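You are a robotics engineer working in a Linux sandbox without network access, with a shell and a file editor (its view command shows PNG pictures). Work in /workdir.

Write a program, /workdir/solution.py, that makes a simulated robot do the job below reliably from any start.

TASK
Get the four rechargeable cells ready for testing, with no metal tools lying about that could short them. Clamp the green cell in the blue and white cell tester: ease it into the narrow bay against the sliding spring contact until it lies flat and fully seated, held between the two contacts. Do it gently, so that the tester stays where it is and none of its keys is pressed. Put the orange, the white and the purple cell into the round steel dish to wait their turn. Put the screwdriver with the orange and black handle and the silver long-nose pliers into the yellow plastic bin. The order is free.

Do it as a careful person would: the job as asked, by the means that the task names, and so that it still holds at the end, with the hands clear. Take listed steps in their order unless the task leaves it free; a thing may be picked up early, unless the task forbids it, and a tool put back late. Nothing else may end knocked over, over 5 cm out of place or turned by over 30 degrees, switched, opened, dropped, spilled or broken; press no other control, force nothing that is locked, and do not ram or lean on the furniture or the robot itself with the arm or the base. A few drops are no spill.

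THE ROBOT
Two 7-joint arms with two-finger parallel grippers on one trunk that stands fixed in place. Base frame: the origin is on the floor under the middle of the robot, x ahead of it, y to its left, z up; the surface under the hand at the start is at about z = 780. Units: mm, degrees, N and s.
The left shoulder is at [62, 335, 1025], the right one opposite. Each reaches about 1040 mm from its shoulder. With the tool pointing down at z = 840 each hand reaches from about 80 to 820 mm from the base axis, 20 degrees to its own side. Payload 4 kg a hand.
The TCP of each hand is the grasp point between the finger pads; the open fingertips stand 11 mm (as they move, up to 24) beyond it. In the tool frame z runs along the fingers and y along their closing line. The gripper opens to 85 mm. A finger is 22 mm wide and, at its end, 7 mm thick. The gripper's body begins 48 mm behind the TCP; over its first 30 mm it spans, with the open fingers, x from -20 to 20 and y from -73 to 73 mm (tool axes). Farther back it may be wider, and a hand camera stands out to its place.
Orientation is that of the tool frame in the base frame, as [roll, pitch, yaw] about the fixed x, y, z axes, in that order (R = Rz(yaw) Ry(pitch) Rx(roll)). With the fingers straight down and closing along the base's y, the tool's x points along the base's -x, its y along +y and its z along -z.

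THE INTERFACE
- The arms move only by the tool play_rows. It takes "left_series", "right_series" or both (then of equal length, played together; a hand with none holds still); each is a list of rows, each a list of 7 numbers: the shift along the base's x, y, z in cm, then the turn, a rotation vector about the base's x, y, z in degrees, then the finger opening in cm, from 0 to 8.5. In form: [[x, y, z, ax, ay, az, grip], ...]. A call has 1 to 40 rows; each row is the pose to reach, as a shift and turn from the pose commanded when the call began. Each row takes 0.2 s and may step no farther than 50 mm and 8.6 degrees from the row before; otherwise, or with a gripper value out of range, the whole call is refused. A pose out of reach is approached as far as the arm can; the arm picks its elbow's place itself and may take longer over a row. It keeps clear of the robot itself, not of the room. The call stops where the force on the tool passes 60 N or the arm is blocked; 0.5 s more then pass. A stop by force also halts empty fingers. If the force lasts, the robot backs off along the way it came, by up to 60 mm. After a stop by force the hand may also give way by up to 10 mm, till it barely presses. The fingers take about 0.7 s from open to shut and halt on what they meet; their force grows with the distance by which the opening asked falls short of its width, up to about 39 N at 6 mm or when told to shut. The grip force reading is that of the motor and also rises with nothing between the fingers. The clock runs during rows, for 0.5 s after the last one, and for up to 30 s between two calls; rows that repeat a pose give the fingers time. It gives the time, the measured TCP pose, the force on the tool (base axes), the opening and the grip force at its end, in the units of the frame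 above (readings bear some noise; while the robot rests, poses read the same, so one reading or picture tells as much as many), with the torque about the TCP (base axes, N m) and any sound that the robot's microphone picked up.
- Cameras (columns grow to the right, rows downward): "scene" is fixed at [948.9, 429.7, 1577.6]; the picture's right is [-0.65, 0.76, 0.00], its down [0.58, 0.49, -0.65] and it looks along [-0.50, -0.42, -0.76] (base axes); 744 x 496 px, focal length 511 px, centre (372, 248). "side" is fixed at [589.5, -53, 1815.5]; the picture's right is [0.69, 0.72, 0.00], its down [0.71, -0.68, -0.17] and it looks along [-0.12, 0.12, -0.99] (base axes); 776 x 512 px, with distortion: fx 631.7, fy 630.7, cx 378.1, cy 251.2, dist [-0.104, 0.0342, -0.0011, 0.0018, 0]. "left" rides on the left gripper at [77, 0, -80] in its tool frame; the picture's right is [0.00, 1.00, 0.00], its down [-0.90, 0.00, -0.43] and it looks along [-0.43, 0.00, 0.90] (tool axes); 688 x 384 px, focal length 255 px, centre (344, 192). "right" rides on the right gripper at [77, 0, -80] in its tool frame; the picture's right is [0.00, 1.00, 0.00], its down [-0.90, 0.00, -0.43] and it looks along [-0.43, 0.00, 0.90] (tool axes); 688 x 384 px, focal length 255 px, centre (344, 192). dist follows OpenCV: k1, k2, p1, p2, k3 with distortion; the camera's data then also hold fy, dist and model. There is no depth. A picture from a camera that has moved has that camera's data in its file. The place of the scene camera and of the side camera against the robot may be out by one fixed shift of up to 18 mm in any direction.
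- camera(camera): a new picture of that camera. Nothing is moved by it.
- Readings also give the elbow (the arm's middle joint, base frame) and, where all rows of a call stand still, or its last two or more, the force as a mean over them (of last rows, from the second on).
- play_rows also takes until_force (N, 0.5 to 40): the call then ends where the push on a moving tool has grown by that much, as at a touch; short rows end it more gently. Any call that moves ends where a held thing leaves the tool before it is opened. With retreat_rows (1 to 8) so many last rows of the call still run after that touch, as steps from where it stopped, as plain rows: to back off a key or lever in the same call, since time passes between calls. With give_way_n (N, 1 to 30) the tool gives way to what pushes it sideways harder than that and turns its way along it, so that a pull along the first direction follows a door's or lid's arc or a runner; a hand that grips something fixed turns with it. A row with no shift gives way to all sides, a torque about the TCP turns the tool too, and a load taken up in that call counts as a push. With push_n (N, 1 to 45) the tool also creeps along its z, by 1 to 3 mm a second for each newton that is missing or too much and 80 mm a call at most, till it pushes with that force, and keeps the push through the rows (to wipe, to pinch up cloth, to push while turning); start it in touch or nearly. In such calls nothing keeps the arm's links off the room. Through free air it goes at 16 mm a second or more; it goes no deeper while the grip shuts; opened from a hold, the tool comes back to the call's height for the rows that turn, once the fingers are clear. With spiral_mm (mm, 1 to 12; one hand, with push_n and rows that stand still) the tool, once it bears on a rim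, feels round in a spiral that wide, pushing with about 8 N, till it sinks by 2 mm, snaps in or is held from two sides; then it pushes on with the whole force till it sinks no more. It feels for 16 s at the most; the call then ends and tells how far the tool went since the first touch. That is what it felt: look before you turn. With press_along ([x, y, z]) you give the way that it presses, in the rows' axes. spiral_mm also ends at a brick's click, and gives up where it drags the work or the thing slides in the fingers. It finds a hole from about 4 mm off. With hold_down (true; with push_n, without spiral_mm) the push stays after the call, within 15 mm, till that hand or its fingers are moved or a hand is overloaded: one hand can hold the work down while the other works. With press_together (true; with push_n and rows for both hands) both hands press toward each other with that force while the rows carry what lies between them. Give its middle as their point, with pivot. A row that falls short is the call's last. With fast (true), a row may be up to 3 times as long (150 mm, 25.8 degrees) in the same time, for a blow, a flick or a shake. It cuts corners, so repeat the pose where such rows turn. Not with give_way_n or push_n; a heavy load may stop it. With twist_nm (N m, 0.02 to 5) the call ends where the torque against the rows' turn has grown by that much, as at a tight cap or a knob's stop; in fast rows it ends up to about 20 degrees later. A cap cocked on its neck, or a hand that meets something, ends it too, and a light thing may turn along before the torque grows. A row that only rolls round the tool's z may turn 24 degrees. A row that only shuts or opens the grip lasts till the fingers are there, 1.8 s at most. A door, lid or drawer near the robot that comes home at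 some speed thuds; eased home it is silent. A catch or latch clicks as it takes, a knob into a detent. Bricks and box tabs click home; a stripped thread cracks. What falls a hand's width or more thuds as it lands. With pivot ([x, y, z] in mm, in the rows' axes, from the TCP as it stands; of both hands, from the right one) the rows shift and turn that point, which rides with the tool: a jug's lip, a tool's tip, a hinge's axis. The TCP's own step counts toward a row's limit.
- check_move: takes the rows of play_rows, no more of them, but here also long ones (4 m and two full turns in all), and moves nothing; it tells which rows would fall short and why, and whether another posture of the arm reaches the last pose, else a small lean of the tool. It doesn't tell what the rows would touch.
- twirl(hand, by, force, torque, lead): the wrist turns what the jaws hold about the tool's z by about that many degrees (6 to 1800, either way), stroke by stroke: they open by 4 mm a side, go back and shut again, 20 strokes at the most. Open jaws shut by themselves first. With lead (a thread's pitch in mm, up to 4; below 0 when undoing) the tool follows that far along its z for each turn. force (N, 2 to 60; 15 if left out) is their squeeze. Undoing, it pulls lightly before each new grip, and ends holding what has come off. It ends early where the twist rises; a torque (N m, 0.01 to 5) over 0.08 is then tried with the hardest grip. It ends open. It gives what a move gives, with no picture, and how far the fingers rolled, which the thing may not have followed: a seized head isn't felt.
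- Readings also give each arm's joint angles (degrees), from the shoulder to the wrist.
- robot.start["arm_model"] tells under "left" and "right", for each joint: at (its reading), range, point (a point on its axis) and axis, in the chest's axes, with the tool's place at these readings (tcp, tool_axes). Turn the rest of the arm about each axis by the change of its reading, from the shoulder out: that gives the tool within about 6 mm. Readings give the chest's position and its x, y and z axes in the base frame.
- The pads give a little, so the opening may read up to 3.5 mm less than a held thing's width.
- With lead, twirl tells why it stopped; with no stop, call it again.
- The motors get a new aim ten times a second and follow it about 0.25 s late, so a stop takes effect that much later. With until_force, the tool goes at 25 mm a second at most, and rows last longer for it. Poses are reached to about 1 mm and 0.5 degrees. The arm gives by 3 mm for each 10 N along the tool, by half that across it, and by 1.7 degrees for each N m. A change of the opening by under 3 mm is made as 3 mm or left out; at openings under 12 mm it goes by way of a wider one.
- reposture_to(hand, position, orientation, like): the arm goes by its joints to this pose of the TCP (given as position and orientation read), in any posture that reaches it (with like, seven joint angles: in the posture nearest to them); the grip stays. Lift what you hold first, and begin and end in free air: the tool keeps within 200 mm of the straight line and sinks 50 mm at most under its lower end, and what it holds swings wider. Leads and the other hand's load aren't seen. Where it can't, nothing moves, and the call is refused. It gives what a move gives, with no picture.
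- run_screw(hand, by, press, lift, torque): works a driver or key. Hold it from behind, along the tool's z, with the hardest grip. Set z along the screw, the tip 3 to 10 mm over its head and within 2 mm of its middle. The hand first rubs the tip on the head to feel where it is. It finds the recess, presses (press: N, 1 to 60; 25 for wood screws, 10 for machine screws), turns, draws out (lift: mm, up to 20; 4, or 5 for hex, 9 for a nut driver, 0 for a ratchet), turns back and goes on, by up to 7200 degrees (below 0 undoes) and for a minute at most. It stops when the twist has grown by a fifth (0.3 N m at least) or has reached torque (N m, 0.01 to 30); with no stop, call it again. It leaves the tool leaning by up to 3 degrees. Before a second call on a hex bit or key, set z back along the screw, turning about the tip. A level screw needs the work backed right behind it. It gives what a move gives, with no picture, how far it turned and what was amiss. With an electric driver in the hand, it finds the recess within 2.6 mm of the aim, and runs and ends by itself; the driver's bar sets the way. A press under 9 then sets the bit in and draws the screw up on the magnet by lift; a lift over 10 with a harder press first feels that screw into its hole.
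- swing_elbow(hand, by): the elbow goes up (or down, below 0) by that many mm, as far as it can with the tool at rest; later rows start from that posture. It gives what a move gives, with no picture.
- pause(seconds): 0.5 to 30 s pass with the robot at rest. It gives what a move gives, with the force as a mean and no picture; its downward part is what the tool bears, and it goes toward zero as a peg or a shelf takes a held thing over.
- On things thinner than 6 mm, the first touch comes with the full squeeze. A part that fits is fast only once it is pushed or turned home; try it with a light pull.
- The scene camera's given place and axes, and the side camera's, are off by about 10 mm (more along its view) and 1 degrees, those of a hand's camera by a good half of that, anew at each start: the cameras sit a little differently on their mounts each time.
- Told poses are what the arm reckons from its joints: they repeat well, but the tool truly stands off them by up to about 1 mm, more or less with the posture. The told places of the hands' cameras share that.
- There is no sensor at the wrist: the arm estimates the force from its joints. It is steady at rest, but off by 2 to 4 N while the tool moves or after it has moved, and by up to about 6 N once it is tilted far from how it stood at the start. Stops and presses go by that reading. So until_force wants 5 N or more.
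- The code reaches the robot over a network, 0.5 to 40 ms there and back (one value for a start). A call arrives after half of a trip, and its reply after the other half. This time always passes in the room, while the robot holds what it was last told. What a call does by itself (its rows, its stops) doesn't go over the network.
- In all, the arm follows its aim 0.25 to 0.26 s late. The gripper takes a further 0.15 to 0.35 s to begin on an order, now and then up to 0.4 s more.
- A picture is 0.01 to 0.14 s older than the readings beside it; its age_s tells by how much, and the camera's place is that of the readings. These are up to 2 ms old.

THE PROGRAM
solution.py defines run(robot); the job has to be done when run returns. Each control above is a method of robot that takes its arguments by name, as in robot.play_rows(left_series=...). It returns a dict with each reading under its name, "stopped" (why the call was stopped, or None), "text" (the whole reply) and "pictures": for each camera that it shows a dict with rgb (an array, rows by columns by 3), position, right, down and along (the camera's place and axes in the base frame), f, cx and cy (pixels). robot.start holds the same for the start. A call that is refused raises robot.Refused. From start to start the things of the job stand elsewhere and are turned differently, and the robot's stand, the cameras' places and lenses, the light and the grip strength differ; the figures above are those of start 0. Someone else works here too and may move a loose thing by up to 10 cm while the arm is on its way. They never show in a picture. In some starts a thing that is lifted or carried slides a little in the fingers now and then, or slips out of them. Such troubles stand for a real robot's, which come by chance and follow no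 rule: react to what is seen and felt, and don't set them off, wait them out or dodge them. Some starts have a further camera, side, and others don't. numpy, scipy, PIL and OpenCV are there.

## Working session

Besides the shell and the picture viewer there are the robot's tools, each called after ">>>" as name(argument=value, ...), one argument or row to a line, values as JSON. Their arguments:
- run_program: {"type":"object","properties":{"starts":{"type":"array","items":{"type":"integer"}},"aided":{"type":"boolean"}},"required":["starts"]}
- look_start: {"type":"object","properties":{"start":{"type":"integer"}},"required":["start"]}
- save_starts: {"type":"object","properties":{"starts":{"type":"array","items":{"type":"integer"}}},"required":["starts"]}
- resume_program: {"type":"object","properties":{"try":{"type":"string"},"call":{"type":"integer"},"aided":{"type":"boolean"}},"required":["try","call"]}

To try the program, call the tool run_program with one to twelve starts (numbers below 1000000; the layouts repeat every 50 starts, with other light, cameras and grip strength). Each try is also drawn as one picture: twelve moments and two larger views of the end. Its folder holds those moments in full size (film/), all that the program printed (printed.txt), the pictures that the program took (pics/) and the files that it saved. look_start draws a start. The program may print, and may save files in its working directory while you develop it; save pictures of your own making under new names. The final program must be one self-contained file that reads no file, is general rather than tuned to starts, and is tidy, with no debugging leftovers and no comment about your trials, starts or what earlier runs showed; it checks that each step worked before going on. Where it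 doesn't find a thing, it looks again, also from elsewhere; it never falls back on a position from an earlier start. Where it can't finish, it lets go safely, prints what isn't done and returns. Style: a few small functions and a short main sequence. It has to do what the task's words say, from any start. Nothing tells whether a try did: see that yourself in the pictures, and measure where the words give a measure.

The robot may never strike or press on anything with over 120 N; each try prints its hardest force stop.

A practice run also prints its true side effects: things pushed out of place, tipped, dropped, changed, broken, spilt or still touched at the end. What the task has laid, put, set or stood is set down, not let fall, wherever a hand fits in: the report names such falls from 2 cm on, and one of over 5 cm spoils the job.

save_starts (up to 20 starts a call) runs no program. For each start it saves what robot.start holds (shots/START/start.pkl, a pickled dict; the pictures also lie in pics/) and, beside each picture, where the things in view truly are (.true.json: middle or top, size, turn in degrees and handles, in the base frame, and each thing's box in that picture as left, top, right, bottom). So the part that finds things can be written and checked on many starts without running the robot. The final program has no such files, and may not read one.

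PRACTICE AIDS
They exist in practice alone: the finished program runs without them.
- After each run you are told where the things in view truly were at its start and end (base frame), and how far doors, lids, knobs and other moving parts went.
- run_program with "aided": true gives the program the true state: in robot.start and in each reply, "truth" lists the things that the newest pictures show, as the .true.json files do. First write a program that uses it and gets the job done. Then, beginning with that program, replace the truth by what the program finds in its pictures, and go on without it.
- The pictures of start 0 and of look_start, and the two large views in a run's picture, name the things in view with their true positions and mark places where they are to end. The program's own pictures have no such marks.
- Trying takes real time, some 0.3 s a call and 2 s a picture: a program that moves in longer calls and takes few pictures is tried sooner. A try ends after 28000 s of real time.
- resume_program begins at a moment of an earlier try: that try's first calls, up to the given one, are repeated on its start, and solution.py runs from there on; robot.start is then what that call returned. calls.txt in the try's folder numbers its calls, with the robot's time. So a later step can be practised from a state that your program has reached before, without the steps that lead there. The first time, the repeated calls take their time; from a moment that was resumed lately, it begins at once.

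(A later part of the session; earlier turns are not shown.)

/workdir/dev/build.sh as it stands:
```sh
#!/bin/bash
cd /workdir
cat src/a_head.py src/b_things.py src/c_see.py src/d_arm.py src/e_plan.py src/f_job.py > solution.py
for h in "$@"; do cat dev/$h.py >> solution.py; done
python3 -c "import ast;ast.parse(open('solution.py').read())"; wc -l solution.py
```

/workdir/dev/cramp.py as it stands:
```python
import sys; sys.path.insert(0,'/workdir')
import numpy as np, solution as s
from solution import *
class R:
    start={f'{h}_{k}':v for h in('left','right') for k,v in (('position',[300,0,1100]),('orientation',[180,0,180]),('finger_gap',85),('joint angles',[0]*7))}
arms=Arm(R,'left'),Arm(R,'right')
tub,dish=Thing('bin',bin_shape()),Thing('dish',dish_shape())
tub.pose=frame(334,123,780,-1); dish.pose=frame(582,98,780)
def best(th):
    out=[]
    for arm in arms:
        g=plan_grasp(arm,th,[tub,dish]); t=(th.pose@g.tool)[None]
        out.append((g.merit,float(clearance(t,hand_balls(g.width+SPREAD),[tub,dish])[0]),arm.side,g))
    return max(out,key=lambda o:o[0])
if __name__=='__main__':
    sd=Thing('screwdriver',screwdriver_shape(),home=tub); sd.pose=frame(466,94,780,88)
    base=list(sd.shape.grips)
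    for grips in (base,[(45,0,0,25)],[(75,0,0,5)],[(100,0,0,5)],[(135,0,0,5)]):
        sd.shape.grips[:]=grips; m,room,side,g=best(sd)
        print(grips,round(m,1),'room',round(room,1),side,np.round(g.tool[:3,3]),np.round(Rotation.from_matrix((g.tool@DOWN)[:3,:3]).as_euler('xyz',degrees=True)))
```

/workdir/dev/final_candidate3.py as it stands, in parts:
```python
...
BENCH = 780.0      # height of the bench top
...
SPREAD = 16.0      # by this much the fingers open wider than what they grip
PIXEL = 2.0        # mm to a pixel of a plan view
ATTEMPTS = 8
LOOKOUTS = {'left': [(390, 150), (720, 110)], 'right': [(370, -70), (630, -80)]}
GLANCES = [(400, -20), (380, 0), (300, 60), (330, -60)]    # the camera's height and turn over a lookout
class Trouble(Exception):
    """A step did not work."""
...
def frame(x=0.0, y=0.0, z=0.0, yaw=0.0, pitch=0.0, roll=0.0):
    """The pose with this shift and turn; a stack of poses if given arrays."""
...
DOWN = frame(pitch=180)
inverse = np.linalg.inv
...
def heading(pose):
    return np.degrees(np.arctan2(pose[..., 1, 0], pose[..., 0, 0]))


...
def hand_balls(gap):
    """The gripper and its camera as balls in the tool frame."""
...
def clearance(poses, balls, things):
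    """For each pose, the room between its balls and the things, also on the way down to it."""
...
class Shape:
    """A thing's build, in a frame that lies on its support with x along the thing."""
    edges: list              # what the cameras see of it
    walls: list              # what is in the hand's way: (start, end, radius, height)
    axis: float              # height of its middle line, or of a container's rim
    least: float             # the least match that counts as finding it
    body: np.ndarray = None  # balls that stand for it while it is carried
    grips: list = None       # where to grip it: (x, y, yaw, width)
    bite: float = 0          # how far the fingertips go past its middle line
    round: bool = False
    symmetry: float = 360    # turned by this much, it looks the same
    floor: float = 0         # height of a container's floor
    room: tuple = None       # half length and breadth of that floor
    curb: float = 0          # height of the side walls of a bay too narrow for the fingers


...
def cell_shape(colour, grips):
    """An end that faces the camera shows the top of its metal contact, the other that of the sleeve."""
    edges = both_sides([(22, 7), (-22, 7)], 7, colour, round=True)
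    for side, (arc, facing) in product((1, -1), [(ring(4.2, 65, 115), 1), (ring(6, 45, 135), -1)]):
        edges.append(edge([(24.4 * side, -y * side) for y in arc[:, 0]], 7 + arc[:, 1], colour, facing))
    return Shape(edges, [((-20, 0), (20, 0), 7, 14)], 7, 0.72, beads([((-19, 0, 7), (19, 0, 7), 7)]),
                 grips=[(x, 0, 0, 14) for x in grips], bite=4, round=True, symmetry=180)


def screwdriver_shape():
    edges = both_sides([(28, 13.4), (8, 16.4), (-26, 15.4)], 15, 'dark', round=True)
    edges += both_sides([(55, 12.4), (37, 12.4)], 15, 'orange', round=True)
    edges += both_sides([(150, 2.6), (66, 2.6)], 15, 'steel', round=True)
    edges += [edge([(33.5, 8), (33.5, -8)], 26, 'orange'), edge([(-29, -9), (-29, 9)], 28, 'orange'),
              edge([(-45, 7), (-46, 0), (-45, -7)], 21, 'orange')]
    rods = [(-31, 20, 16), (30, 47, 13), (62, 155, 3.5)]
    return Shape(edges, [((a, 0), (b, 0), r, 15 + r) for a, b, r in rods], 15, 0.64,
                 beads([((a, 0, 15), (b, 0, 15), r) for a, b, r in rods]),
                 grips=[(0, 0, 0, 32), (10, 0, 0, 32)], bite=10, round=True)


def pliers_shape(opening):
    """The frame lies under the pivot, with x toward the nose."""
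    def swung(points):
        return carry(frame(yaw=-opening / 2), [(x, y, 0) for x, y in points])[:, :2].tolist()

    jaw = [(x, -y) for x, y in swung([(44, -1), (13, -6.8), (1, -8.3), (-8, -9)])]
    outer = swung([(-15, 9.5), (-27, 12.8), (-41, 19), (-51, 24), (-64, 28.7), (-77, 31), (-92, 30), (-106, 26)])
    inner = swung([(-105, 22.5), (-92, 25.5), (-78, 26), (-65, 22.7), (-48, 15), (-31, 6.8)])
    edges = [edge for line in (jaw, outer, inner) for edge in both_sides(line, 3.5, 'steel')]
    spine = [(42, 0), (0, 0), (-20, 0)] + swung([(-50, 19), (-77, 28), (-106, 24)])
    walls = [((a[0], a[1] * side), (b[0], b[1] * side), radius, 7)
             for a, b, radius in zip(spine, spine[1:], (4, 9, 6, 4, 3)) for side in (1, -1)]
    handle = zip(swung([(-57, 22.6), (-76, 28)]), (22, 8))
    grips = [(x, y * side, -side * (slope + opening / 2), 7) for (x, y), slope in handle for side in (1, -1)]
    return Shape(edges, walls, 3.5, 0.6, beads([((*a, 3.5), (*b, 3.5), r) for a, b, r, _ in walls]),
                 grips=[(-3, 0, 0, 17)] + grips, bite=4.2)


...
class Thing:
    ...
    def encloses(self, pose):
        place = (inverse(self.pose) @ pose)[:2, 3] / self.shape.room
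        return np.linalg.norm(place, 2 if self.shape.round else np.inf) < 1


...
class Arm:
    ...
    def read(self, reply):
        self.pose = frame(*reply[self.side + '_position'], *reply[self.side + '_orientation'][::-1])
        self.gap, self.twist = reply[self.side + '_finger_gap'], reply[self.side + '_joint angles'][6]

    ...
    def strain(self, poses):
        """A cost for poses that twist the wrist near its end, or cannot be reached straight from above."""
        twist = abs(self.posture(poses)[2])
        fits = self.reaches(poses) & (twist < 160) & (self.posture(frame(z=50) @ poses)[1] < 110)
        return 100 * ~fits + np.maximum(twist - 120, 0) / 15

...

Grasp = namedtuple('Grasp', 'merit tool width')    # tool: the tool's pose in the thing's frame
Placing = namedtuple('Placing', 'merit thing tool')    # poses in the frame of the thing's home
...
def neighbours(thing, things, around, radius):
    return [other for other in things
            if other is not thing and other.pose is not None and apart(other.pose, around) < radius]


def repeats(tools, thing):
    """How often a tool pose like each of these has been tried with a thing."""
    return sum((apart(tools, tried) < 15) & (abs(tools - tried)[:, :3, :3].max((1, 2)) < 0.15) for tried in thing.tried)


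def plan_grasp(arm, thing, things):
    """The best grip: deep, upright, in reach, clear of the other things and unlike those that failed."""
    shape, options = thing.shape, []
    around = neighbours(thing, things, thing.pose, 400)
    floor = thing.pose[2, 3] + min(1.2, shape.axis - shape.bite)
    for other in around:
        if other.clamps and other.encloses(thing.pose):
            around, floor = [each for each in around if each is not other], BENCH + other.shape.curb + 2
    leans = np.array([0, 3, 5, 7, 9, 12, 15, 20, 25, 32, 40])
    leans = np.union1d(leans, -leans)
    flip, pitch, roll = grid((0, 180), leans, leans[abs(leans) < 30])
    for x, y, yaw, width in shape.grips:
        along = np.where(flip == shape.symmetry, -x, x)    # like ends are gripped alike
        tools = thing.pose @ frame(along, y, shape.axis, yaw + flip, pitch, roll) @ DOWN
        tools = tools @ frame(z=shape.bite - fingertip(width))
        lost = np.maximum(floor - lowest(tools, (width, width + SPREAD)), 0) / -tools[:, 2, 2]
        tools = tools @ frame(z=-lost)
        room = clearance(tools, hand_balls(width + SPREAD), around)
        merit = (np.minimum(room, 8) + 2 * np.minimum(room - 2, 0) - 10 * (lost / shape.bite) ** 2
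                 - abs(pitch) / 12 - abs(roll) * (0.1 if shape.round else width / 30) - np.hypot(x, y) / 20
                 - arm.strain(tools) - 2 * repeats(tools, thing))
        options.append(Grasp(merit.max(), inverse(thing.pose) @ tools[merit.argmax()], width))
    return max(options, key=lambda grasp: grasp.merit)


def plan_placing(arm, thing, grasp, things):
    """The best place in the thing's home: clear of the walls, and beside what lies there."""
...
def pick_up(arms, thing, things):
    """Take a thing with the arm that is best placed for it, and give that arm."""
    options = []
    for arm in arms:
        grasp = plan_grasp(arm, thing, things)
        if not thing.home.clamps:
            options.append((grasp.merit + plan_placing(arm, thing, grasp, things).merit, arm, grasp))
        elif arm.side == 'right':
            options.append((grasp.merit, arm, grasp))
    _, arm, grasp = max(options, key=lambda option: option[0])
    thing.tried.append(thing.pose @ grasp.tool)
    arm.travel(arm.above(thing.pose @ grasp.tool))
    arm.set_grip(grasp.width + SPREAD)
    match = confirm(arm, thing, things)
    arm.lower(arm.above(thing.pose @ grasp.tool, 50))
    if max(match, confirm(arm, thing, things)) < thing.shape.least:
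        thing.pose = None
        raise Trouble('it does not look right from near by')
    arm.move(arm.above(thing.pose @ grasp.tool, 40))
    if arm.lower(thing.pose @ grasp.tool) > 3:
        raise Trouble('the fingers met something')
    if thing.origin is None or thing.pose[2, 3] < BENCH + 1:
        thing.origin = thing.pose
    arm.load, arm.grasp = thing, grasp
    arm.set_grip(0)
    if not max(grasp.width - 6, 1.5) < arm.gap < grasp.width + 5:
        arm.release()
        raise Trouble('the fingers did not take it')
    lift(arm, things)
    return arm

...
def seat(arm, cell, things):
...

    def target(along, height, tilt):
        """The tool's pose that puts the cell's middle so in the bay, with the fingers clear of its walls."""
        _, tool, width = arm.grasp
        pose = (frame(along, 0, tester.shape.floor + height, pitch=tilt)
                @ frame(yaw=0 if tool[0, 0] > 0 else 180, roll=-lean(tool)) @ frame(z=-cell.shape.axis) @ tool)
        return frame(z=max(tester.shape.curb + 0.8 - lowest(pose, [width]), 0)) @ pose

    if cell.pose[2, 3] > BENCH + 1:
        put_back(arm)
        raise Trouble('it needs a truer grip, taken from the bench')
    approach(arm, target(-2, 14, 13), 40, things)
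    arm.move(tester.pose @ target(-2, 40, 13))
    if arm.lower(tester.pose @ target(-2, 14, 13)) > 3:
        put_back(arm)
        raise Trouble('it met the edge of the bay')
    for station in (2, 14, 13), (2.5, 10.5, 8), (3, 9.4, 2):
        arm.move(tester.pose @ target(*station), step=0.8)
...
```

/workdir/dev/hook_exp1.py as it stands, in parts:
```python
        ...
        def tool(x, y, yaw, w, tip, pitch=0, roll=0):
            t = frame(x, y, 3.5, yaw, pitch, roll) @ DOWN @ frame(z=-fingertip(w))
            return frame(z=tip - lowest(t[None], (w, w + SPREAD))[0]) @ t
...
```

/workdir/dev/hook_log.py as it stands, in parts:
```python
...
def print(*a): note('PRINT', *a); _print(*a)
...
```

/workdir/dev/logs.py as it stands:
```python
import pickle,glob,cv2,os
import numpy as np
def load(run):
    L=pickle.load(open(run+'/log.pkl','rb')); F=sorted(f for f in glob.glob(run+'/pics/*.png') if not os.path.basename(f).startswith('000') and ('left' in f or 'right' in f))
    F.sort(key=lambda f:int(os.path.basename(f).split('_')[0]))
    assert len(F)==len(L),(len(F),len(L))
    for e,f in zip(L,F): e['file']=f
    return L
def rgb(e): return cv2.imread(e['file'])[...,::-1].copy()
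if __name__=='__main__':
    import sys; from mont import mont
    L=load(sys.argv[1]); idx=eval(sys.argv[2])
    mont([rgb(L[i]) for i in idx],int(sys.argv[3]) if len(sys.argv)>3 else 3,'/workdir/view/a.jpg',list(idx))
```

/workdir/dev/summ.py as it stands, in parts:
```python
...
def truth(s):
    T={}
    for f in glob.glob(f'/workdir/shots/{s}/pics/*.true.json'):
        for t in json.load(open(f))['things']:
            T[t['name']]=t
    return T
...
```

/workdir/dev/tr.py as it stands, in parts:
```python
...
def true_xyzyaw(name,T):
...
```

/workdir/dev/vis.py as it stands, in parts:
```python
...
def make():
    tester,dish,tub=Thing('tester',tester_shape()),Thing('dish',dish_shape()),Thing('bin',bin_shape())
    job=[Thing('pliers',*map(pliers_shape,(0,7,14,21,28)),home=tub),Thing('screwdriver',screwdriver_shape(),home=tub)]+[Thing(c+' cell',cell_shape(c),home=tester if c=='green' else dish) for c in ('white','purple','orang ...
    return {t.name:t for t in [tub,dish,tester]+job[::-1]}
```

```bash
cd /workdir; cat dev/plans.py; echo ------; cat dev/hook_log.py; echo ------; cat dev/rep.py; echo -----; sed -n 70,130p runs/057_start303/calls.txt 2>/dev/null | cut -c1-150; ls runs | tail -8
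```

```text
import sys,json
from vis import *
exec(''.join(open(f'/workdir/src/{f}.py').read() for f in ('d_arm','e_plan')))
from multiprocessing import Pool
def work(n):
    s=pickle.load(open(f'/workdir/shots/{n}/start.pkl','rb')); truth={}
    for f in glob.glob(f'/workdir/shots/{n}/**/*.true.json',recursive=True):
        j=json.load(open(f)); truth.update({t['name']:t for t in (j if isinstance(j,list) else j.get('things',j.get('truth')))})
    T=make(); things=list(T.values())
    for c in ('white','purple','orange'): T[c+' cell'].shape=cell_shape(c,(0,-12,12))
    for k,t in T.items():
        p=true_xyzyaw(k,truth); t.pose=None if p is None else frame(*p)
    arms=[Arm(NS(start=s),side) for side in ('left','right')]; out=[f'{n:2d}']
    for k in ('pliers','screwdriver','white cell','purple cell','orange cell','green cell'):
        t=T[k]
        if t.pose is None or t.home.pose is None: out.append(k[:3]+' ?'); continue
        o=[]
        for arm in arms:
            g=plan_grasp(arm,t,things)
            if t.home.clamps:
                if arm.side=='right': o.append((g.merit,g,None,arm))
            else:
                p=plan_placing(arm,t,g,things); o.append((g.merit+p.merit,g,p,arm))
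        _,g,p,arm=max(o,key=lambda a:a[0]); e=Rotation.from_matrix((g.tool@DOWN)[:3,:3]).as_euler('xyz',degrees=True)
        out.append(f"{k[:3]} {arm.side[0]}{g.merit:5.1f}/{p.merit if p else 0:4.1f}({g.tool[0,3]:3.0f},{e[0]:3.0f},{e[1]:3.0f})")
        if p: t.pose=t.home.pose@p.thing
    return ' '.join(out)
if __name__=='__main__':
    with Pool(2) as p:
        for o in p.imap(work,sorted(int(os.path.basename(d)) for d in glob.glob('/workdir/shots/*'))): print(o,flush=True)
------

# ======== DEV LOGGING
import pickle as _pk, time as _tm, sys as _sys, traceback as _tb
_LOG = []; _TRUTH = {}; _OUT = []; _ARMS = {}; _JOB = [None]; _THINGS = []
_print = print
def note(*a): _OUT.append(' '.join(str(np.round(x, 2 if np.max(np.abs(x)) < 2 else 1)) if isinstance(x, (float, np.floating, np.ndarray)) else str(x) for x in a))
def print(*a): note('PRINT', *a); _print(*a)
def _stack():
    f = _sys._getframe(2); names = []
    while f and len(names) < 4:
        n = f.f_code.co_name
        if n[0] not in '_<': names.append(n)
        f = f.f_back
    return '/'.join(names[::-1])
_init0 = Arm.__init__
def _init(self, *a): _init0(self, *a); _ARMS[self.side] = self
Arm.__init__ = _init
_read0 = Arm.read
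def _read(self, reply):
    _read0(self, reply); self.reply = reply
    if hasattr(self, 'aim'):
        note('  ', reply['time_s'], self.side, _stack(), self.pose[:3, 3], 'gap', self.gap, 'F', np.array(reply[self.side + '_force']), 'j7', reply[self.side + '_joint angles'][6], (reply['stopped'] or '')[:90], 'OOR' if 'out of reach' in reply['text'] else '')
Arm.read = _read
_view0 = View.__init__
def _view(self, pic, arm):
    _view0(self, pic, arm)
    _LOG.append(dict(pic={k: v for k, v in pic.items() if k != 'rgb'}, side=arm.side, tool=arm.pose, gap=arm.gap, truth=dict(_TRUTH), tag=_stack(), mount=arm.mount,
                     load=arm.load and arm.load.name, grasp=arm.grasp and tuple(arm.grasp), job=_JOB[0], known={t.name: t.pose for t in _THINGS}))
    self.index = len(_LOG) - 1; self.truth = dict(_TRUTH); note('LOOK', self.index, _LOG[-1]['tag'])
View.__init__ = _view
class _Robot:
    def __init__(self, robot): self._robot = robot
    def __getattr__(self, name): return getattr(self._robot, name)
    def camera(self, **k):
        r = self._robot.camera(**k); _TRUTH.clear(); _TRUTH.update({t['name']: t for t in r.get('truth') or []}); return r
_thing0 = Thing.__init__
def _thing(self, *a, **k): _thing0(self, *a, **k); _THINGS.append(self)
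Thing.__init__ = _thing
_spot0 = spot
def spot(thing, views, things):
    before = thing.pose; m = _spot0(thing, views, things)
    t = next((t for t in (true_xyzyaw(thing.name, v.truth) for v in views[::-1]) if t), None); e = ''
    if m and t:
        d = inverse(frame(*t)) @ thing.pose; a = 0 if thing.name == 'dish' else (heading(d) + 90) % 180 - 90 if 'cell' in thing.name else heading(d)
        e = f"err {np.round(d[:3, 3], 1)} {a:.1f}" + (' BAD' if np.hypot(*d[:2, 3]) > 6 or abs(a) > 6 else '')
    note('    SPOT', thing.name, f'{m:.2f}', *([thing.pose[:3, 3], float(heading(thing.pose))] if m else []), e, f'JUMP {apart(before, thing.pose):.0f}' if m and before is not None and apart(before, thing.pose) > 6 else '',
         'open' + str([s is thing.shape for s in thing.shapes].index(True)) if thing.shape is not thing.shapes[0] else '')
    return m
_fit0 = fit
def fit(views, shape, model, slack, *a, **k):
    r = _fit0(views, shape, model, slack, *a, **k)
    if len(slack) != 4: note('    FIT', {3: 'gauge', 5: 'seat', 9: 'mount'}[len(slack)], r[0], f'{r[1]:.2f}')
    return r
_pg0 = plan_grasp
def plan_grasp(arm, thing, things):
    g = _pg0(arm, thing, things); note('    GRASP', arm.side, float(g.merit), g.tool[:3, 3], Rotation.from_matrix((g.tool @ DOWN)[:3, :3]).as_euler('xyz', degrees=True), g.width); return g
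_pp0 = plan_placing
def plan_placing(arm, *a):
    p = _pp0(arm, *a); note('    PLACE', arm.side, float(p.merit), p.thing[:3, 3], float(heading(p.thing))); return p
_transfer0 = transfer
def transfer(arms, thing, *a):
    _JOB[0] = thing.name; note('JOB', thing.name); r = _transfer0(arms, thing, *a); _JOB[0] = None; return r
_run0 = run
def run(robot):
    t0 = _tm.time(); c0 = _tm.process_time()
    try: _run0(_Robot(robot))
    except Exception: print(_tb.format_exc())
    note('REAL', _tm.time() - t0, 'CPU', _tm.process_time() - c0)
    _pk.dump(_LOG, open('log.pkl', 'wb')); open('log.txt', 'w').write('\n'.join(_OUT) + '\n')
------
import sys,glob,pickle,re,numpy as np
for r in sorted(glob.glob(f'/workdir/runs/{sys.argv[1]}_*')):
    t=open(r+'/log.txt').read(); L=pickle.load(open(r+'/log.pkl','rb'))
    bad=[l.strip()[5:] for l in t.split('\n') if 'BAD' in l]
    seat=[l.strip()[9:] for l in t.split('\n') if 'FIT seat' in l]
    sp=[e['truth'].get('tester spring contact',{}).get('now') for e in L if 'check_seat' in e['tag']]
    print(r.split('/')[-1],'looks',len(L),'seat',seat,'spring',sp[-1:], re.findall(r'REAL.*',t), 'OOR' if 'OOR' in t else '')
    for b in bad[:4]: print('    ',b)
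-----
70 196.8 s play_rows
71 198.9 s play_rows
72 200.8 s play_rows
73 202.2 s play_rows
74 203.1 s play_rows
75 204.2 s play_rows
76 205.3 s play_rows
77 205.4 s camera
78 209.1 s reposture_to
79 216.0 s reposture_to
80 217.3 s play_rows
81 219.3 s play_rows
82 227.4 s reposture_to
83 231.3 s reposture_to
84 233.2 s play_rows
85 233.2 s camera
86 237.3 s reposture_to
87 242.9 s reposture_to
88 242.9 s camera
89 246.7 s reposture_to
90 246.7 s camera
91 251.0 s reposture_to
92 255.7 s reposture_to
93 256.6 s play_rows
94 256.7 s camera
95 257.4 s play_rows
96 260.0 s reposture_to
97 261.0 s play_rows
98 261.0 s camera
99 266.0 s play_rows
100 270.3 s reposture_to
101 273.8 s reposture_to
102 275.5 s play_rows
103 275.5 s camera
104 281.6 s play_rows
105 281.6 s camera
106 284.7 s play_rows
107 285.8 s play_rows
108 289.6 s play_rows
109 299.5 s reposture_to
110 300.8 s play_rows
111 300.8 s camera
112 305.8 s play_rows
113 305.8 s camera
114 308.9 s play_rows
115 310.6 s play_rows
116 314.0 s play_rows
117 321.1 s reposture_to
118 325.5 s reposture_to
119 326.8 s play_rows
120 326.8 s camera
121 338.0 s reposture_to
122 339.3 s play_rows
123 339.4 s camera
124 346.2 s reposture_to
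125 350.9 s reposture_to
126 350.9 s camera
127 355.0 s reposture_to
128 355.0 s camera
129 359.2 s reposture_to
130 364.7 s reposture_to
057_start303
057_start312
057_start317
057_start321
057_start347
057_start349
058_start303
059_start303
```

View /workdir/start0/pics/000_scene.png

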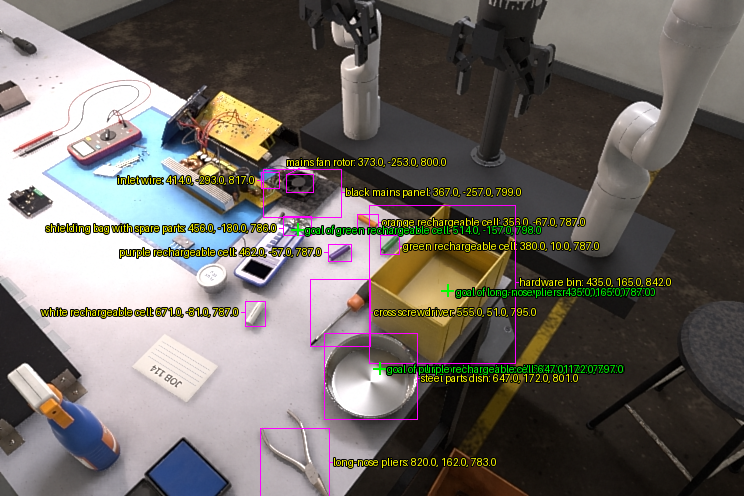

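```bash
cd /workdir/dev; cat > rooms.py <<'EOF'
import sys,json
from vis import *
exec(''.join(open(f'/workdir/src/{f}.py').read() for f in ('d_arm','e_plan')))
from multiprocessing import Pool
def layout(n):
    s=pickle.load(open(f'/workdir/shots/{n}/start.pkl','rb')); truth={}
    for f in glob.glob(f'/workdir/shots/{n}/**/*.true.json',recursive=True):
        j=json.load(open(f)); truth.update({t['name']:t for t in (j if isinstance(j,list) else j.get('things',j.get('truth')))})
    T=make()
    for c in ('white','purple','orange'): T[c+' cell'].shape=cell_shape(c,(0,-12,12))
    T['green cell'].shape=cell_shape('green',(10,))
    for k,t in T.items():
        p=true_xyzyaw(k,truth); t.pose=None if p is None else frame(*p)
    return T,[Arm(NS(start=s),side) for side in ('left','right')]
def work(n):
    T,arms=layout(n); things=list(T.values()); out={}
    for k in ('pliers','screwdriver','white cell','purple cell','orange cell','green cell'):
        t=T[k]
        if t.pose is None or t.home.pose is None: continue
        o=[]
        for arm in arms:
            g=plan_grasp(arm,t,things)
            if not t.home.clamps or arm.side=='right': o.append((g.merit,g))
        m,g=max(o,key=lambda a:a[0])
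        room=clearance((t.pose@g.tool)[None],hand_balls(g.width+SPREAD),neighbours(t,things,t.pose,400))[0]
        out[k]=(round(m,1),round(room,1),n); t.pose=None
    return out
if __name__=='__main__':
    with Pool(2) as p: R=p.map(work,sorted(int(os.path.basename(d)) for d in glob.glob('/workdir/shots/*')))
    print(len(R))
    for k in R[0]: print(k,[tuple(map(float,x)) for x in sorted(r[k] for r in R if k in r)[:5]])
EOF
time python3 rooms.py; cat vis.py | head -40
```

```text
import sys,time; sys.path.insert(0,'/workdir/dev')
from logs import *; from tr import *; from mont import mont
exec(''.join(open(f'/workdir/src/{f}.py').read() for f in ('a_head','b_things','c_see')))
from types import SimpleNamespace as NS
Grasp=namedtuple('Grasp','merit tool width')
SH={'tester':tester_shape(),'bin':bin_shape(),'dish':dish_shape(),'screwdriver':screwdriver_shape(),'pliers':pliers_shape(0),**{c+' cell':cell_shape(c) for c in('green','orange','purple','white')}}
M0=frame(77,0,-80,yaw=90,roll=-25.4)
def view(e,arm,hide=True):
    arm.pose,arm.gap=e['tool'],e['gap']; arm.load=NS(shape=SH[e['load']]) if e['load'] else None; arm.grasp=Grasp(*e['grasp'][:3]) if e['grasp'] else None
    im=rgb(e); v=View({**e['pic'],'rgb':im},arm); v.rgb=im
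    if arm.load and hide: v.hide(inverse(arm.grasp.tool@arm.mount),arm.load.shape.body)
    return v
def tpose(e,name):
    t=true_xyzyaw(name,e['truth'])
    return None if t is None else frame(*t)
def arms_of(run):
    M=pickle.load(open('/workdir/dev/mounts.pkl','rb'))[run]
    return {s:NS(mount=M[s],calibrated=True) for s in M}
def err(name,T,P):
    d=inverse(T)@P; a=heading(d)
    if 'cell' in name: a=(a+90)%180-90
    if name=='dish': a=0; d=P-T
    return np.array([d[0,3],d[1,3],a])
def draw(v,shape,pose,span=2,k=3,local=False,box=None):
    im=cv2.resize(v.rgb,None,fx=k,fy=k,interpolation=cv2.INTER_CUBIC); P=pose if local else v.local(pose); pts=[]
    for line in shape.edges:
        t=trace(v,line,P,span)
        if t:
            for a,b,w in zip(v.pixels(carry(P,t.points)),t.pixels,t.weights):
                cv2.circle(im,(a*k).astype(int).tolist(),1,(255,0,0),-1); cv2.circle(im,(b*k).astype(int).tolist(),1,(0,255,0) if w>.6 else (0,0,255),-1); pts.append(a*k)
    if box:
        c=(np.min(pts,0)+np.max(pts,0))/2 if pts else np.array(im.shape[1::-1])/2; h=max(np.ptp(pts,axis=0).max()*.6+20,50) if pts else 500
        im=cv2.resize(cv2.getRectSubPix(im,(int(2*h),int(2*h)),tuple(map(float,c))),(box,box),interpolation=cv2.INTER_AREA)
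    return im

def make():
    tester,dish,tub=Thing('tester',tester_shape()),Thing('dish',dish_shape()),Thing('bin',bin_shape())
    job=[Thing('pliers',*map(pliers_shape,(0,7,14,21,28)),home=tub),Thing('screwdriver',screwdriver_shape(),home=tub)]+[Thing(c+' cell',cell_shape(c),home=tester if c=='green' else dish) for c in ('white','purple','orange','green')]
    return {t.name:t for t in [tub,dish,tester]+job[::-1]}Traceback (most recent call last):
  File "/workdir/dev/rooms.py", line 2, in <module>
    from vis import *
  File "/workdir/dev/vis.py", line 6, in <module>
    SH={'tester':tester_shape(),'bin':bin_shape(),'dish':dish_shape(),'screwdriver':screwdriver_shape(),'pliers':pliers_shape(0),**{c+' cell':cell_shape(c) for c in('green','orange','purple','white')}}
                                                                                                                                              ~~~~~~~~~~^^^
TypeError: cell_shape() missing 1 required positional argument: 'grips'

real	0m0.647s
user	0m0.700s
sys	0m0.084s
```

```bash
cd /workdir/dev; sed -i 's/cell_shape(c)/cell_shape(c,(10,) if c=="green" else (0,-12,12))/g' vis.py; time python3 rooms.py
```

```text
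35
pliers [(-4.9, 6.7, 28.0), (1.8, 3.0, 13.0), (2.5, 38.5, 31.0), (3.2, 13.3, 0.0), (3.4, 38.9, 14.0)]
screwdriver [(-1.3, 5.2, 0.0), (4.8, 10.3, 11.0), (5.4, 7.1, 20.0), (5.9, 9.8, 1.0), (7.1, 9.7, 26.0)]
white cell [(5.3, 7.9, 31.0), (8.0, 17.9, 4.0), (8.0, 24.7, 27.0), (8.0, 26.5, 28.0), (8.0, 27.9, 9.0)]
purple cell [(8.0, 17.7, 6.0), (8.0, 25.3, 12.0), (8.0, 28.7, 33.0), (8.0, 31.0, 18.0), (8.0, 31.4, 16.0)]
orange cell [(2.3, 4.5, 22.0), (7.4, 14.2, 8.0), (8.0, 11.3, 9.0), (8.0, 12.8, 26.0), (8.0, 16.4, 11.0)]
green cell [(3.7, 6.5, 21.0), (6.5, 26.1, 20.0), (6.6, 8.9, 16.0), (6.8, 9.9, 1.0), (7.0, 8.1, 2.0)]
real	2m50.379s
user	4m52.848s
sys	0m11.482s
```

```bash
cd /workdir/dev; cat > cramp2.py <<'EOF'
from rooms import *
EXTRA={'screwdriver':{'shaft':[(x,0,0,5) for x in (80,110,140)],'butt':[(-22,0,0,30),(24,0,0,28)]},
       'white cell':{'ends':[(0,0,90,49)],'skew':[(0,0,30,16),(0,0,-30,16)][:0]+[(20,0,0,14),(-20,0,0,14)]},
       'pliers':{'nose':[(22,0,0,10)],'tips':[(-98,28,12,7),(-98,-28,-12,7)]}}
def work(seed):
    rng=np.random.default_rng(seed); T,arms=layout(seed%35)
    fixed=[T[k] for k in('bin','dish','tester') if T[k].pose is not None]; out=[]
    if len(fixed)<3: return out
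    for k in EXTRA:
        t=T[k]
        while True:
            p=frame(rng.uniform(300,750),rng.uniform(-100,190),780,rng.uniform(0,360)); c=p@frame(*t.shape.body[:,:3].mean(0))
            gap=clearance(p[None],t.shape.body,fixed[:2])[0]
            if 0<gap<20 and clearance(p[None],t.shape.body,fixed)[0]>0 and not any(f.encloses(p) for f in fixed) and c[1,3]<190: break
        t.pose=p; base=t.shape.grips; r={}
        for name,grips in {'base':base,**EXTRA[k]}.items():
            t.shape.grips=grips; best=None
            for arm in arms:
                g=plan_grasp(arm,t,fixed); m=g.merit+np.hypot(*g.tool[:2,3])/20
                if best is None or m>best[0]: best=(m,clearance((p@g.tool)[None],hand_balls(g.width+SPREAD),fixed)[0])
            r[name]=best
        t.shape.grips=base; out.append((k,gap,r))
    return out
if __name__=='__main__':
    with Pool(2) as p: R=sum(p.map(work,range(60)),[])
    pickle.dump(R,open('cramp2.pkl','wb'))
    for k in EXTRA:
        rs=[r for kk,g,r in R if kk==k]; ok=lambda b:b[0]>-12 and b[1]>-1
        print(k,len(rs),'base ok',sum(ok(r['base']) for r in rs),{n:sum(ok(r['base']) or ok(r[n]) for r in rs) for n in EXTRA[k]},'any',sum(any(ok(b) for b in r.values()) for r in rs))
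        print('   failing:',[{n:tuple(np.round(b).astype(int).tolist()) for n,b in r.items()} for r in rs if not ok(r['base'])][:8])
EOF
time timeout 570 python3 cramp2.py
```

```text
screwdriver 60 base ok 58 {'shaft': np.int64(60), 'butt': np.int64(59)} any 60
   failing: [{'base': (-15, -4), 'shaft': (8, 23), 'butt': (-13, 1)}, {'base': (-15, -4), 'shaft': (7, 8), 'butt': (-6, 3)}]
white cell 60 base ok 46 {'ends': np.int64(55), 'skew': np.int64(47)} any 56
   failing: [{'base': (-23, 2), 'ends': (-6, 1), 'skew': (-18, 2)}, {'base': (-24, -7), 'ends': (-6, 1), 'skew': (-29, -8)}, {'base': (-28, -8), 'ends': (7, 8), 'skew': (-26, -6)}, {'base': (-31, -9), 'ends': (-32, -9), 'skew': (-26, -7)}, {'base': (-28, -7), 'ends': (-28, -6), 'skew': (-25, -7)}, {'base': (-18, 5), 'ends': (8, 9), 'skew': (-17, 6)}, {'base': (-39, -11), 'ends': (-11, -1), 'skew': (-37, -11)}, {'base': (-31, -7), 'ends': (-6, 1), 'skew': (-34, -9)}]
pliers 60 base ok 60 {'nose': np.int64(60), 'tips': np.int64(60)} any 60
   failing: []
real	5m40.462s
user	10m11.337s
sys	0m23.900s
```

```bash
cd /workdir; cp -r src src_v3; python3 - <<'EOF'
import re
def sub(f,a,b):
    p=f'/workdir/src/{f}.py'; s=open(p).read(); assert s.count(a)==1,(f,a,s.count(a)); open(p,'w').write(s.replace(a,b))
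sub('b_things',"""    grips: list = None       # where to grip it: (x, y, yaw, width)
""","""    grips: list = None       # where to grip it: (x, y, yaw, width)
    makeshifts: list = None  # poorer grips, for when it lies in a cramped place
""")
sub('b_things',"""                 grips=[(x, 0, 0, 14) for x in grips], bite=4, round=True, symmetry=180)""",
"""                 grips=[(x, 0, 0, 14) for x in grips], makeshifts=[(0, 0, 90, 49)], bite=4, round=True, symmetry=180)""")
sub('b_things',"""                 grips=[(0, 0, 0, 32), (10, 0, 0, 32)], bite=10, round=True)""",
"""                 grips=[(0, 0, 0, 32), (10, 0, 0, 32)], makeshifts=[(x, 0, 0, 5) for x in (75, 105, 135)],
                 bite=10, round=True)""")
sub('b_things',"""                 grips=[(-3, 0, 0, 17)] + grips, bite=4.2)""","""                 grips=[(-3, 0, 0, 17)], makeshifts=grips, bite=4.2)""") if False else None
sub('b_things',"makeshifts: list = None  #","makeshifts: list = ()    #")
sub('e_plan',"Grasp = namedtuple('Grasp', 'merit tool width')","Grasp = namedtuple('Grasp', 'merit tool width makeshift')")
sub('e_plan',"""    for x, y, yaw, width in shape.grips:
""","""    for grip in [*shape.grips, *shape.makeshifts]:
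        (x, y, yaw, width), makeshift = grip, grip in shape.makeshifts
""")
sub('e_plan',"""        merit = (np.minimum(room, 8) + 2 * np.minimum(room - 2, 0) - 10 * (lost / shape.bite) ** 2
                 - abs(pitch) / 12 - abs(roll) * (0.1 if shape.round else width / 30) - np.hypot(x, y) / 20
                 - arm.strain(tools) - 2 * repeats(tools, thing))
        options.append(Grasp(merit.max(), inverse(thing.pose) @ tools[merit.argmax()], width))""",
"""        cylinder = shape.round and yaw == 0
        merit = (np.minimum(room, 8) + 2 * np.minimum(room - 2, 0) - 10 * (lost / shape.bite) ** 2
                 - abs(pitch) / 12 - abs(roll) * (0.1 if cylinder else width / 30) - np.hypot(x, y) / 20
                 - arm.strain(tools) - 2 * repeats(tools, thing) - 12 * makeshift - RULED_OUT * (room < -2))
        options.append(Grasp(merit.max(), inverse(thing.pose) @ tools[merit.argmax()], width, makeshift))""")
sub('a_head',"ATTEMPTS = 8\n","RULED_OUT = 100    # cost of a pose that the hand cannot take\nATTEMPTS = 8\n")
sub('d_arm',"return 100 * ~fits","return RULED_OUT * ~fits")
sub('f_job',"""    _, arm, grasp = max(options, key=lambda option: option[0])
""","""    _, arm, grasp = max(options, key=lambda option: option[0])
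    if grasp.merit < -RULED_OUT / 2:
        thing.pose = None
        raise Trouble('there is no room to grip it')
""")
sub('f_job',"""    if thing.origin is None or thing.pose[2, 3] < BENCH + 1:
""","""    if thing.origin is None or thing.pose[2, 3] < BENCH + 1 and not grasp.makeshift:
""")
sub('f_job',"        _, tool, width = arm.grasp\n","        tool, width = arm.grasp.tool, arm.grasp.width\n")
sub('f_job',"    if cell.pose[2, 3] > BENCH + 1:\n","    if arm.grasp.makeshift or cell.pose[2, 3] > BENCH + 1:\n")
EOF
dev/build.sh; cat > dev/cramp3.py <<'EOF'
from cramp import *
sd=Thing('screwdriver',screwdriver_shape(),home=tub); sd.pose=frame(466,94,780,88)
def show(th,things):
    for arm in arms:
        g=plan_grasp(arm,th,things); p=plan_placing(arm,th,g,things)
        t=(tub.pose if th.home is tub else dish.pose)@p.tool
        print(arm.side,round(g.merit,1),g.makeshift,np.round(g.tool[:3,3]),np.round(Rotation.from_matrix((g.tool@DOWN)[:3,:3]).as_euler('xyz',degrees=True)),'place',round(p.merit,1),np.round(p.thing[:3,3]),round(heading(p.thing)),'room',clearance(t[None],hand_balls(g.width+8),[th.home]).round(1))
show(sd,[tub,dish,sd])
for x in (75,105,135):
    sd.pose=frame(560,-60,780,20); sd.shape.grips=[]; sd.shape.makeshifts=[(x,0,0,5)]; show(sd,[tub,dish,sd])
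c=Thing('c',cell_shape('white',(0,-12,12)),home=dish); c.pose=frame(461,110,780,89); show(c,[tub,dish,c])
c.pose=frame(340,38,780,0); show(c,[tub,dish,c])
EOF
cd dev; python3 cramp3.py
```

```text
1028 solution.py
left -11.4 True [135.  -2.  29.] [ -7.  -0. 180.] place 9.1 [ 55. -31.   4.] 160 room [5.5]
right -11.7 True [134.  -2.  29.] [ -7.   3. 180.] place 10.1 [ 55. -37.   4.] 160 room [9.1]
left -7.8 True [75.  0. 29.] [  0.  -0. 180.] place 12.9 [47. 24.  4.] -160 room [7.7]
right -7.8 True [75.  0. 29.] [  0.  -0. 180.] place 12.9 [ 47. -18.   4.] 160 room [8.4]
left -9.2 True [105.   0.  29.] [  0.  -0. 180.] place 13.2 [47. 37.  4.] -160 room [8.]
right -9.2 True [105.   0.  29.] [  0.  -0. 180.] place 13.2 [ 47. -37.   4.] 160 room [8.]
left -10.8 True [135.   0.  29.] [  0.  -0. 180.] place 9.1 [ 55. -31.   4.] 160 room [5.5]
right -10.8 True [135.   0.  29.] [  0.  -0. 180.] place 10.1 [ 55. -37.   4.] 160 room [7.7]
left -15.5 True [-0. -8. 24.] [  0. -25.  90.] place 13.2 [ 25. -26.  14.] -140 room [8.3]
right -15.5 True [-0. -8. 24.] [  0. -25.  90.] place 13.2 [ 25. -26.  14.] -140 room [8.3]
left -16.2 True [  0. -10.  24.] [  0. -32.  90.] place 13.3 [13. 37. 14.] -20 room [8.1]
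right -16.2 True [  0. -10.  24.] [  0. -32.  90.] place 13.3 [13. 37. 14.] -20 room [8.1]
```

```bash
cd /workdir; dev/build.sh tr hook_log; cat dev/hook_exp6.py
```

```text
1111 solution.py

# ======== seat recovery experiment
_OFF = [5.5, 5.5]
_approach0 = approach
def approach(arm, *a):
    _approach0(arm, *a); off = _OFF.pop(0) if _OFF else 0; t = arm.grasp.tool
    _print('attempt with offset', off, np.round(t[:3, 3], 1), round(t[0, 0], 2)); arm.grasp = arm.grasp._replace(tool=frame(x=-off * np.sign(t[0, 0])) @ t)
_transfer1 = transfer
def transfer(arms, thing, *a):
    if thing.name != 'green cell': thing.done = True; return
    _transfer1(arms, thing, *a)
def recheck(*a): pass
_cs0 = check_seat
def check_seat(arm, cell, things):
    _cs0(arm, cell, things); _print('  seat', cell.done, _TRUTH.get('green rechargeable cell', {}).get('centre'), _TRUTH.get('cell tester bay', {}).get('top'))
```

>>> resume_program(
  try="057_start303",
  call=79,
  aided=true,
)

```text
start 303: the program ran to its end; ended at 2055 s after 772 calls; force stops 0; side effects: hardware bin was pushed out of place; picture: runs/060_start303/film.png
truly, at the start (base frame, mm): green rechargeable cell middle [322.0, -60.0, 787.0], turned 115.0 degrees; cell tester bay top [464.0, -207.0, 798.0], turned -78.0 degrees; orange rechargeable cell middle [287.0, -126.0, 787.0], turned 176.0 degrees; steel parts dish middle [582.0, 98.0, 801.0], turned 163.0 degrees; white rechargeable cell middle [668.0, -159.0, 787.0], turned 98.0 degrees; purple rechargeable cell middle [420.0, -110.0, 787.0], turned -90.0 degrees; cross screwdriver middle [535.0, -44.0, 795.0], turned -174.0 degrees; hardware bin middle [334.0, 123.0, 842.0], turned -91.0 degrees; long-nose pliers middle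 [760.0, 40.0, 783.0], turned 0.0 degrees; inlet wire middle [364.0, -343.0, 817.0]; mains fan rotor middle [323.0, -303.0, 800.0], turned to -0.0 degrees (shut 0.0, open 360.0); earth wire middle [375.0, -333.0, 806.0]; black mains panel middle [317.0, -307.0, 799.0], turned -90.0 degrees; tester off button middle [458.0, -229.0, 800.0], slid to -0.0 (shut 0.0, open 2.0); shielding bag with spare parts middle [406.0, -230.0, 786.0], turned -90.0 degrees; tester zero button middle [470.0, -226.0, 800.0], slid to -0.0 (shut 0.0, open 2.0)
truly, at the end (base frame, mm): green rechargeable cell middle [475.0, -251.0, 805.0], turned -63.0 degrees; cell tester bay top [474.0, -250.0, 798.0], turned -63.0 degrees; orange rechargeable cell middle [614.0, 81.0, 801.0], turned 31.0 degrees; steel parts dish middle [589.0, 99.0, 801.0], turned 167.0 degrees; white rechargeable cell middle [568.0, 118.0, 801.0], turned -157.0 degrees; purple rechargeable cell middle [480.0, -213.0, 787.0], turned 117.0 degrees; cross screwdriver middle [552.0, -72.0, 799.0], turned 48.0 degrees; hardware bin middle [552.0, -80.0, 842.0], turned -73.0 degrees; long-nose pliers middle [336.0, 13.0, 784.0], turned -102.0 degrees; black link wire middle [320.0, -556.0, 846.0]; red link wire middle [328.0, -560.0, 849.0]; red link wire middle [331.0, -549.0, 846.0]; black link wire middle [334.0, -561.0, 839.0]; yellow control board middle [273.0, -550.0, 815.0], turned -90.0 degrees; sensor wire middle [397.0, -482.0, 835.0]; fan wire middle [366.0, -580.0, 839.0]
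truly, parts that move: mains fan rotor turns from 0 (shut) to 360 (open) degrees: -0 at the start, -0 to -0 on the way, 0 at the end; tester off button slides from 0 (shut) to 2 (open) mm: -0 at the start, -0 to -0 on the way, -0 at the end; tester zero button slides from 0 (shut) to 2 (open) mm: -0 at the start, -0 to -0 on the way, -0 at the end; pliers handle turns from 0 (shut) to 28 (open) degrees: -0 at the start, -0 to 0.1 on the way, 0 at the end; tester hold button slides from 0 (shut) to 2 (open) mm: -0 at the start, -0 to -0 on the way, -0 at the end; tester test button slides from 0 (shut) to 2 (open) mm: -0 at the start, -0 to -0 on the way, -0 at the end; tester on button slides from 0 (shut) to 2 (open) mm: -0 at the start, -0 to -0 on the way, -0 at the end; tester spring contact slides from 0 (shut) to 4 (open) mm: -0 at the start, -0 to 0.5 on the way, 0.5 at the end
purple cell: lost sight of the purple cell
green cell: the tester moved
green cell: it met the edge of the bay
green cell: it met the edge of the bay
pliers: lost sight of the bin
pliers: the move was cut short
pliers: it has slipped from the fingers
screwdriver: lost sight of the screwdriver
purple cell: there is no room to grip it
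purple cell: there is no room to grip it
purple cell: there is no room to grip it
purple cell: there is no room to grip it
purple cell: there is no room to grip it
purple cell: there is no room to grip it
purple cell: there is no room to grip it
purple cell: there is no room to grip it
Not done: the pliers could not be seen to lie in the bin.
Not done: the purple cell could not be seen to lie in the dish.
```

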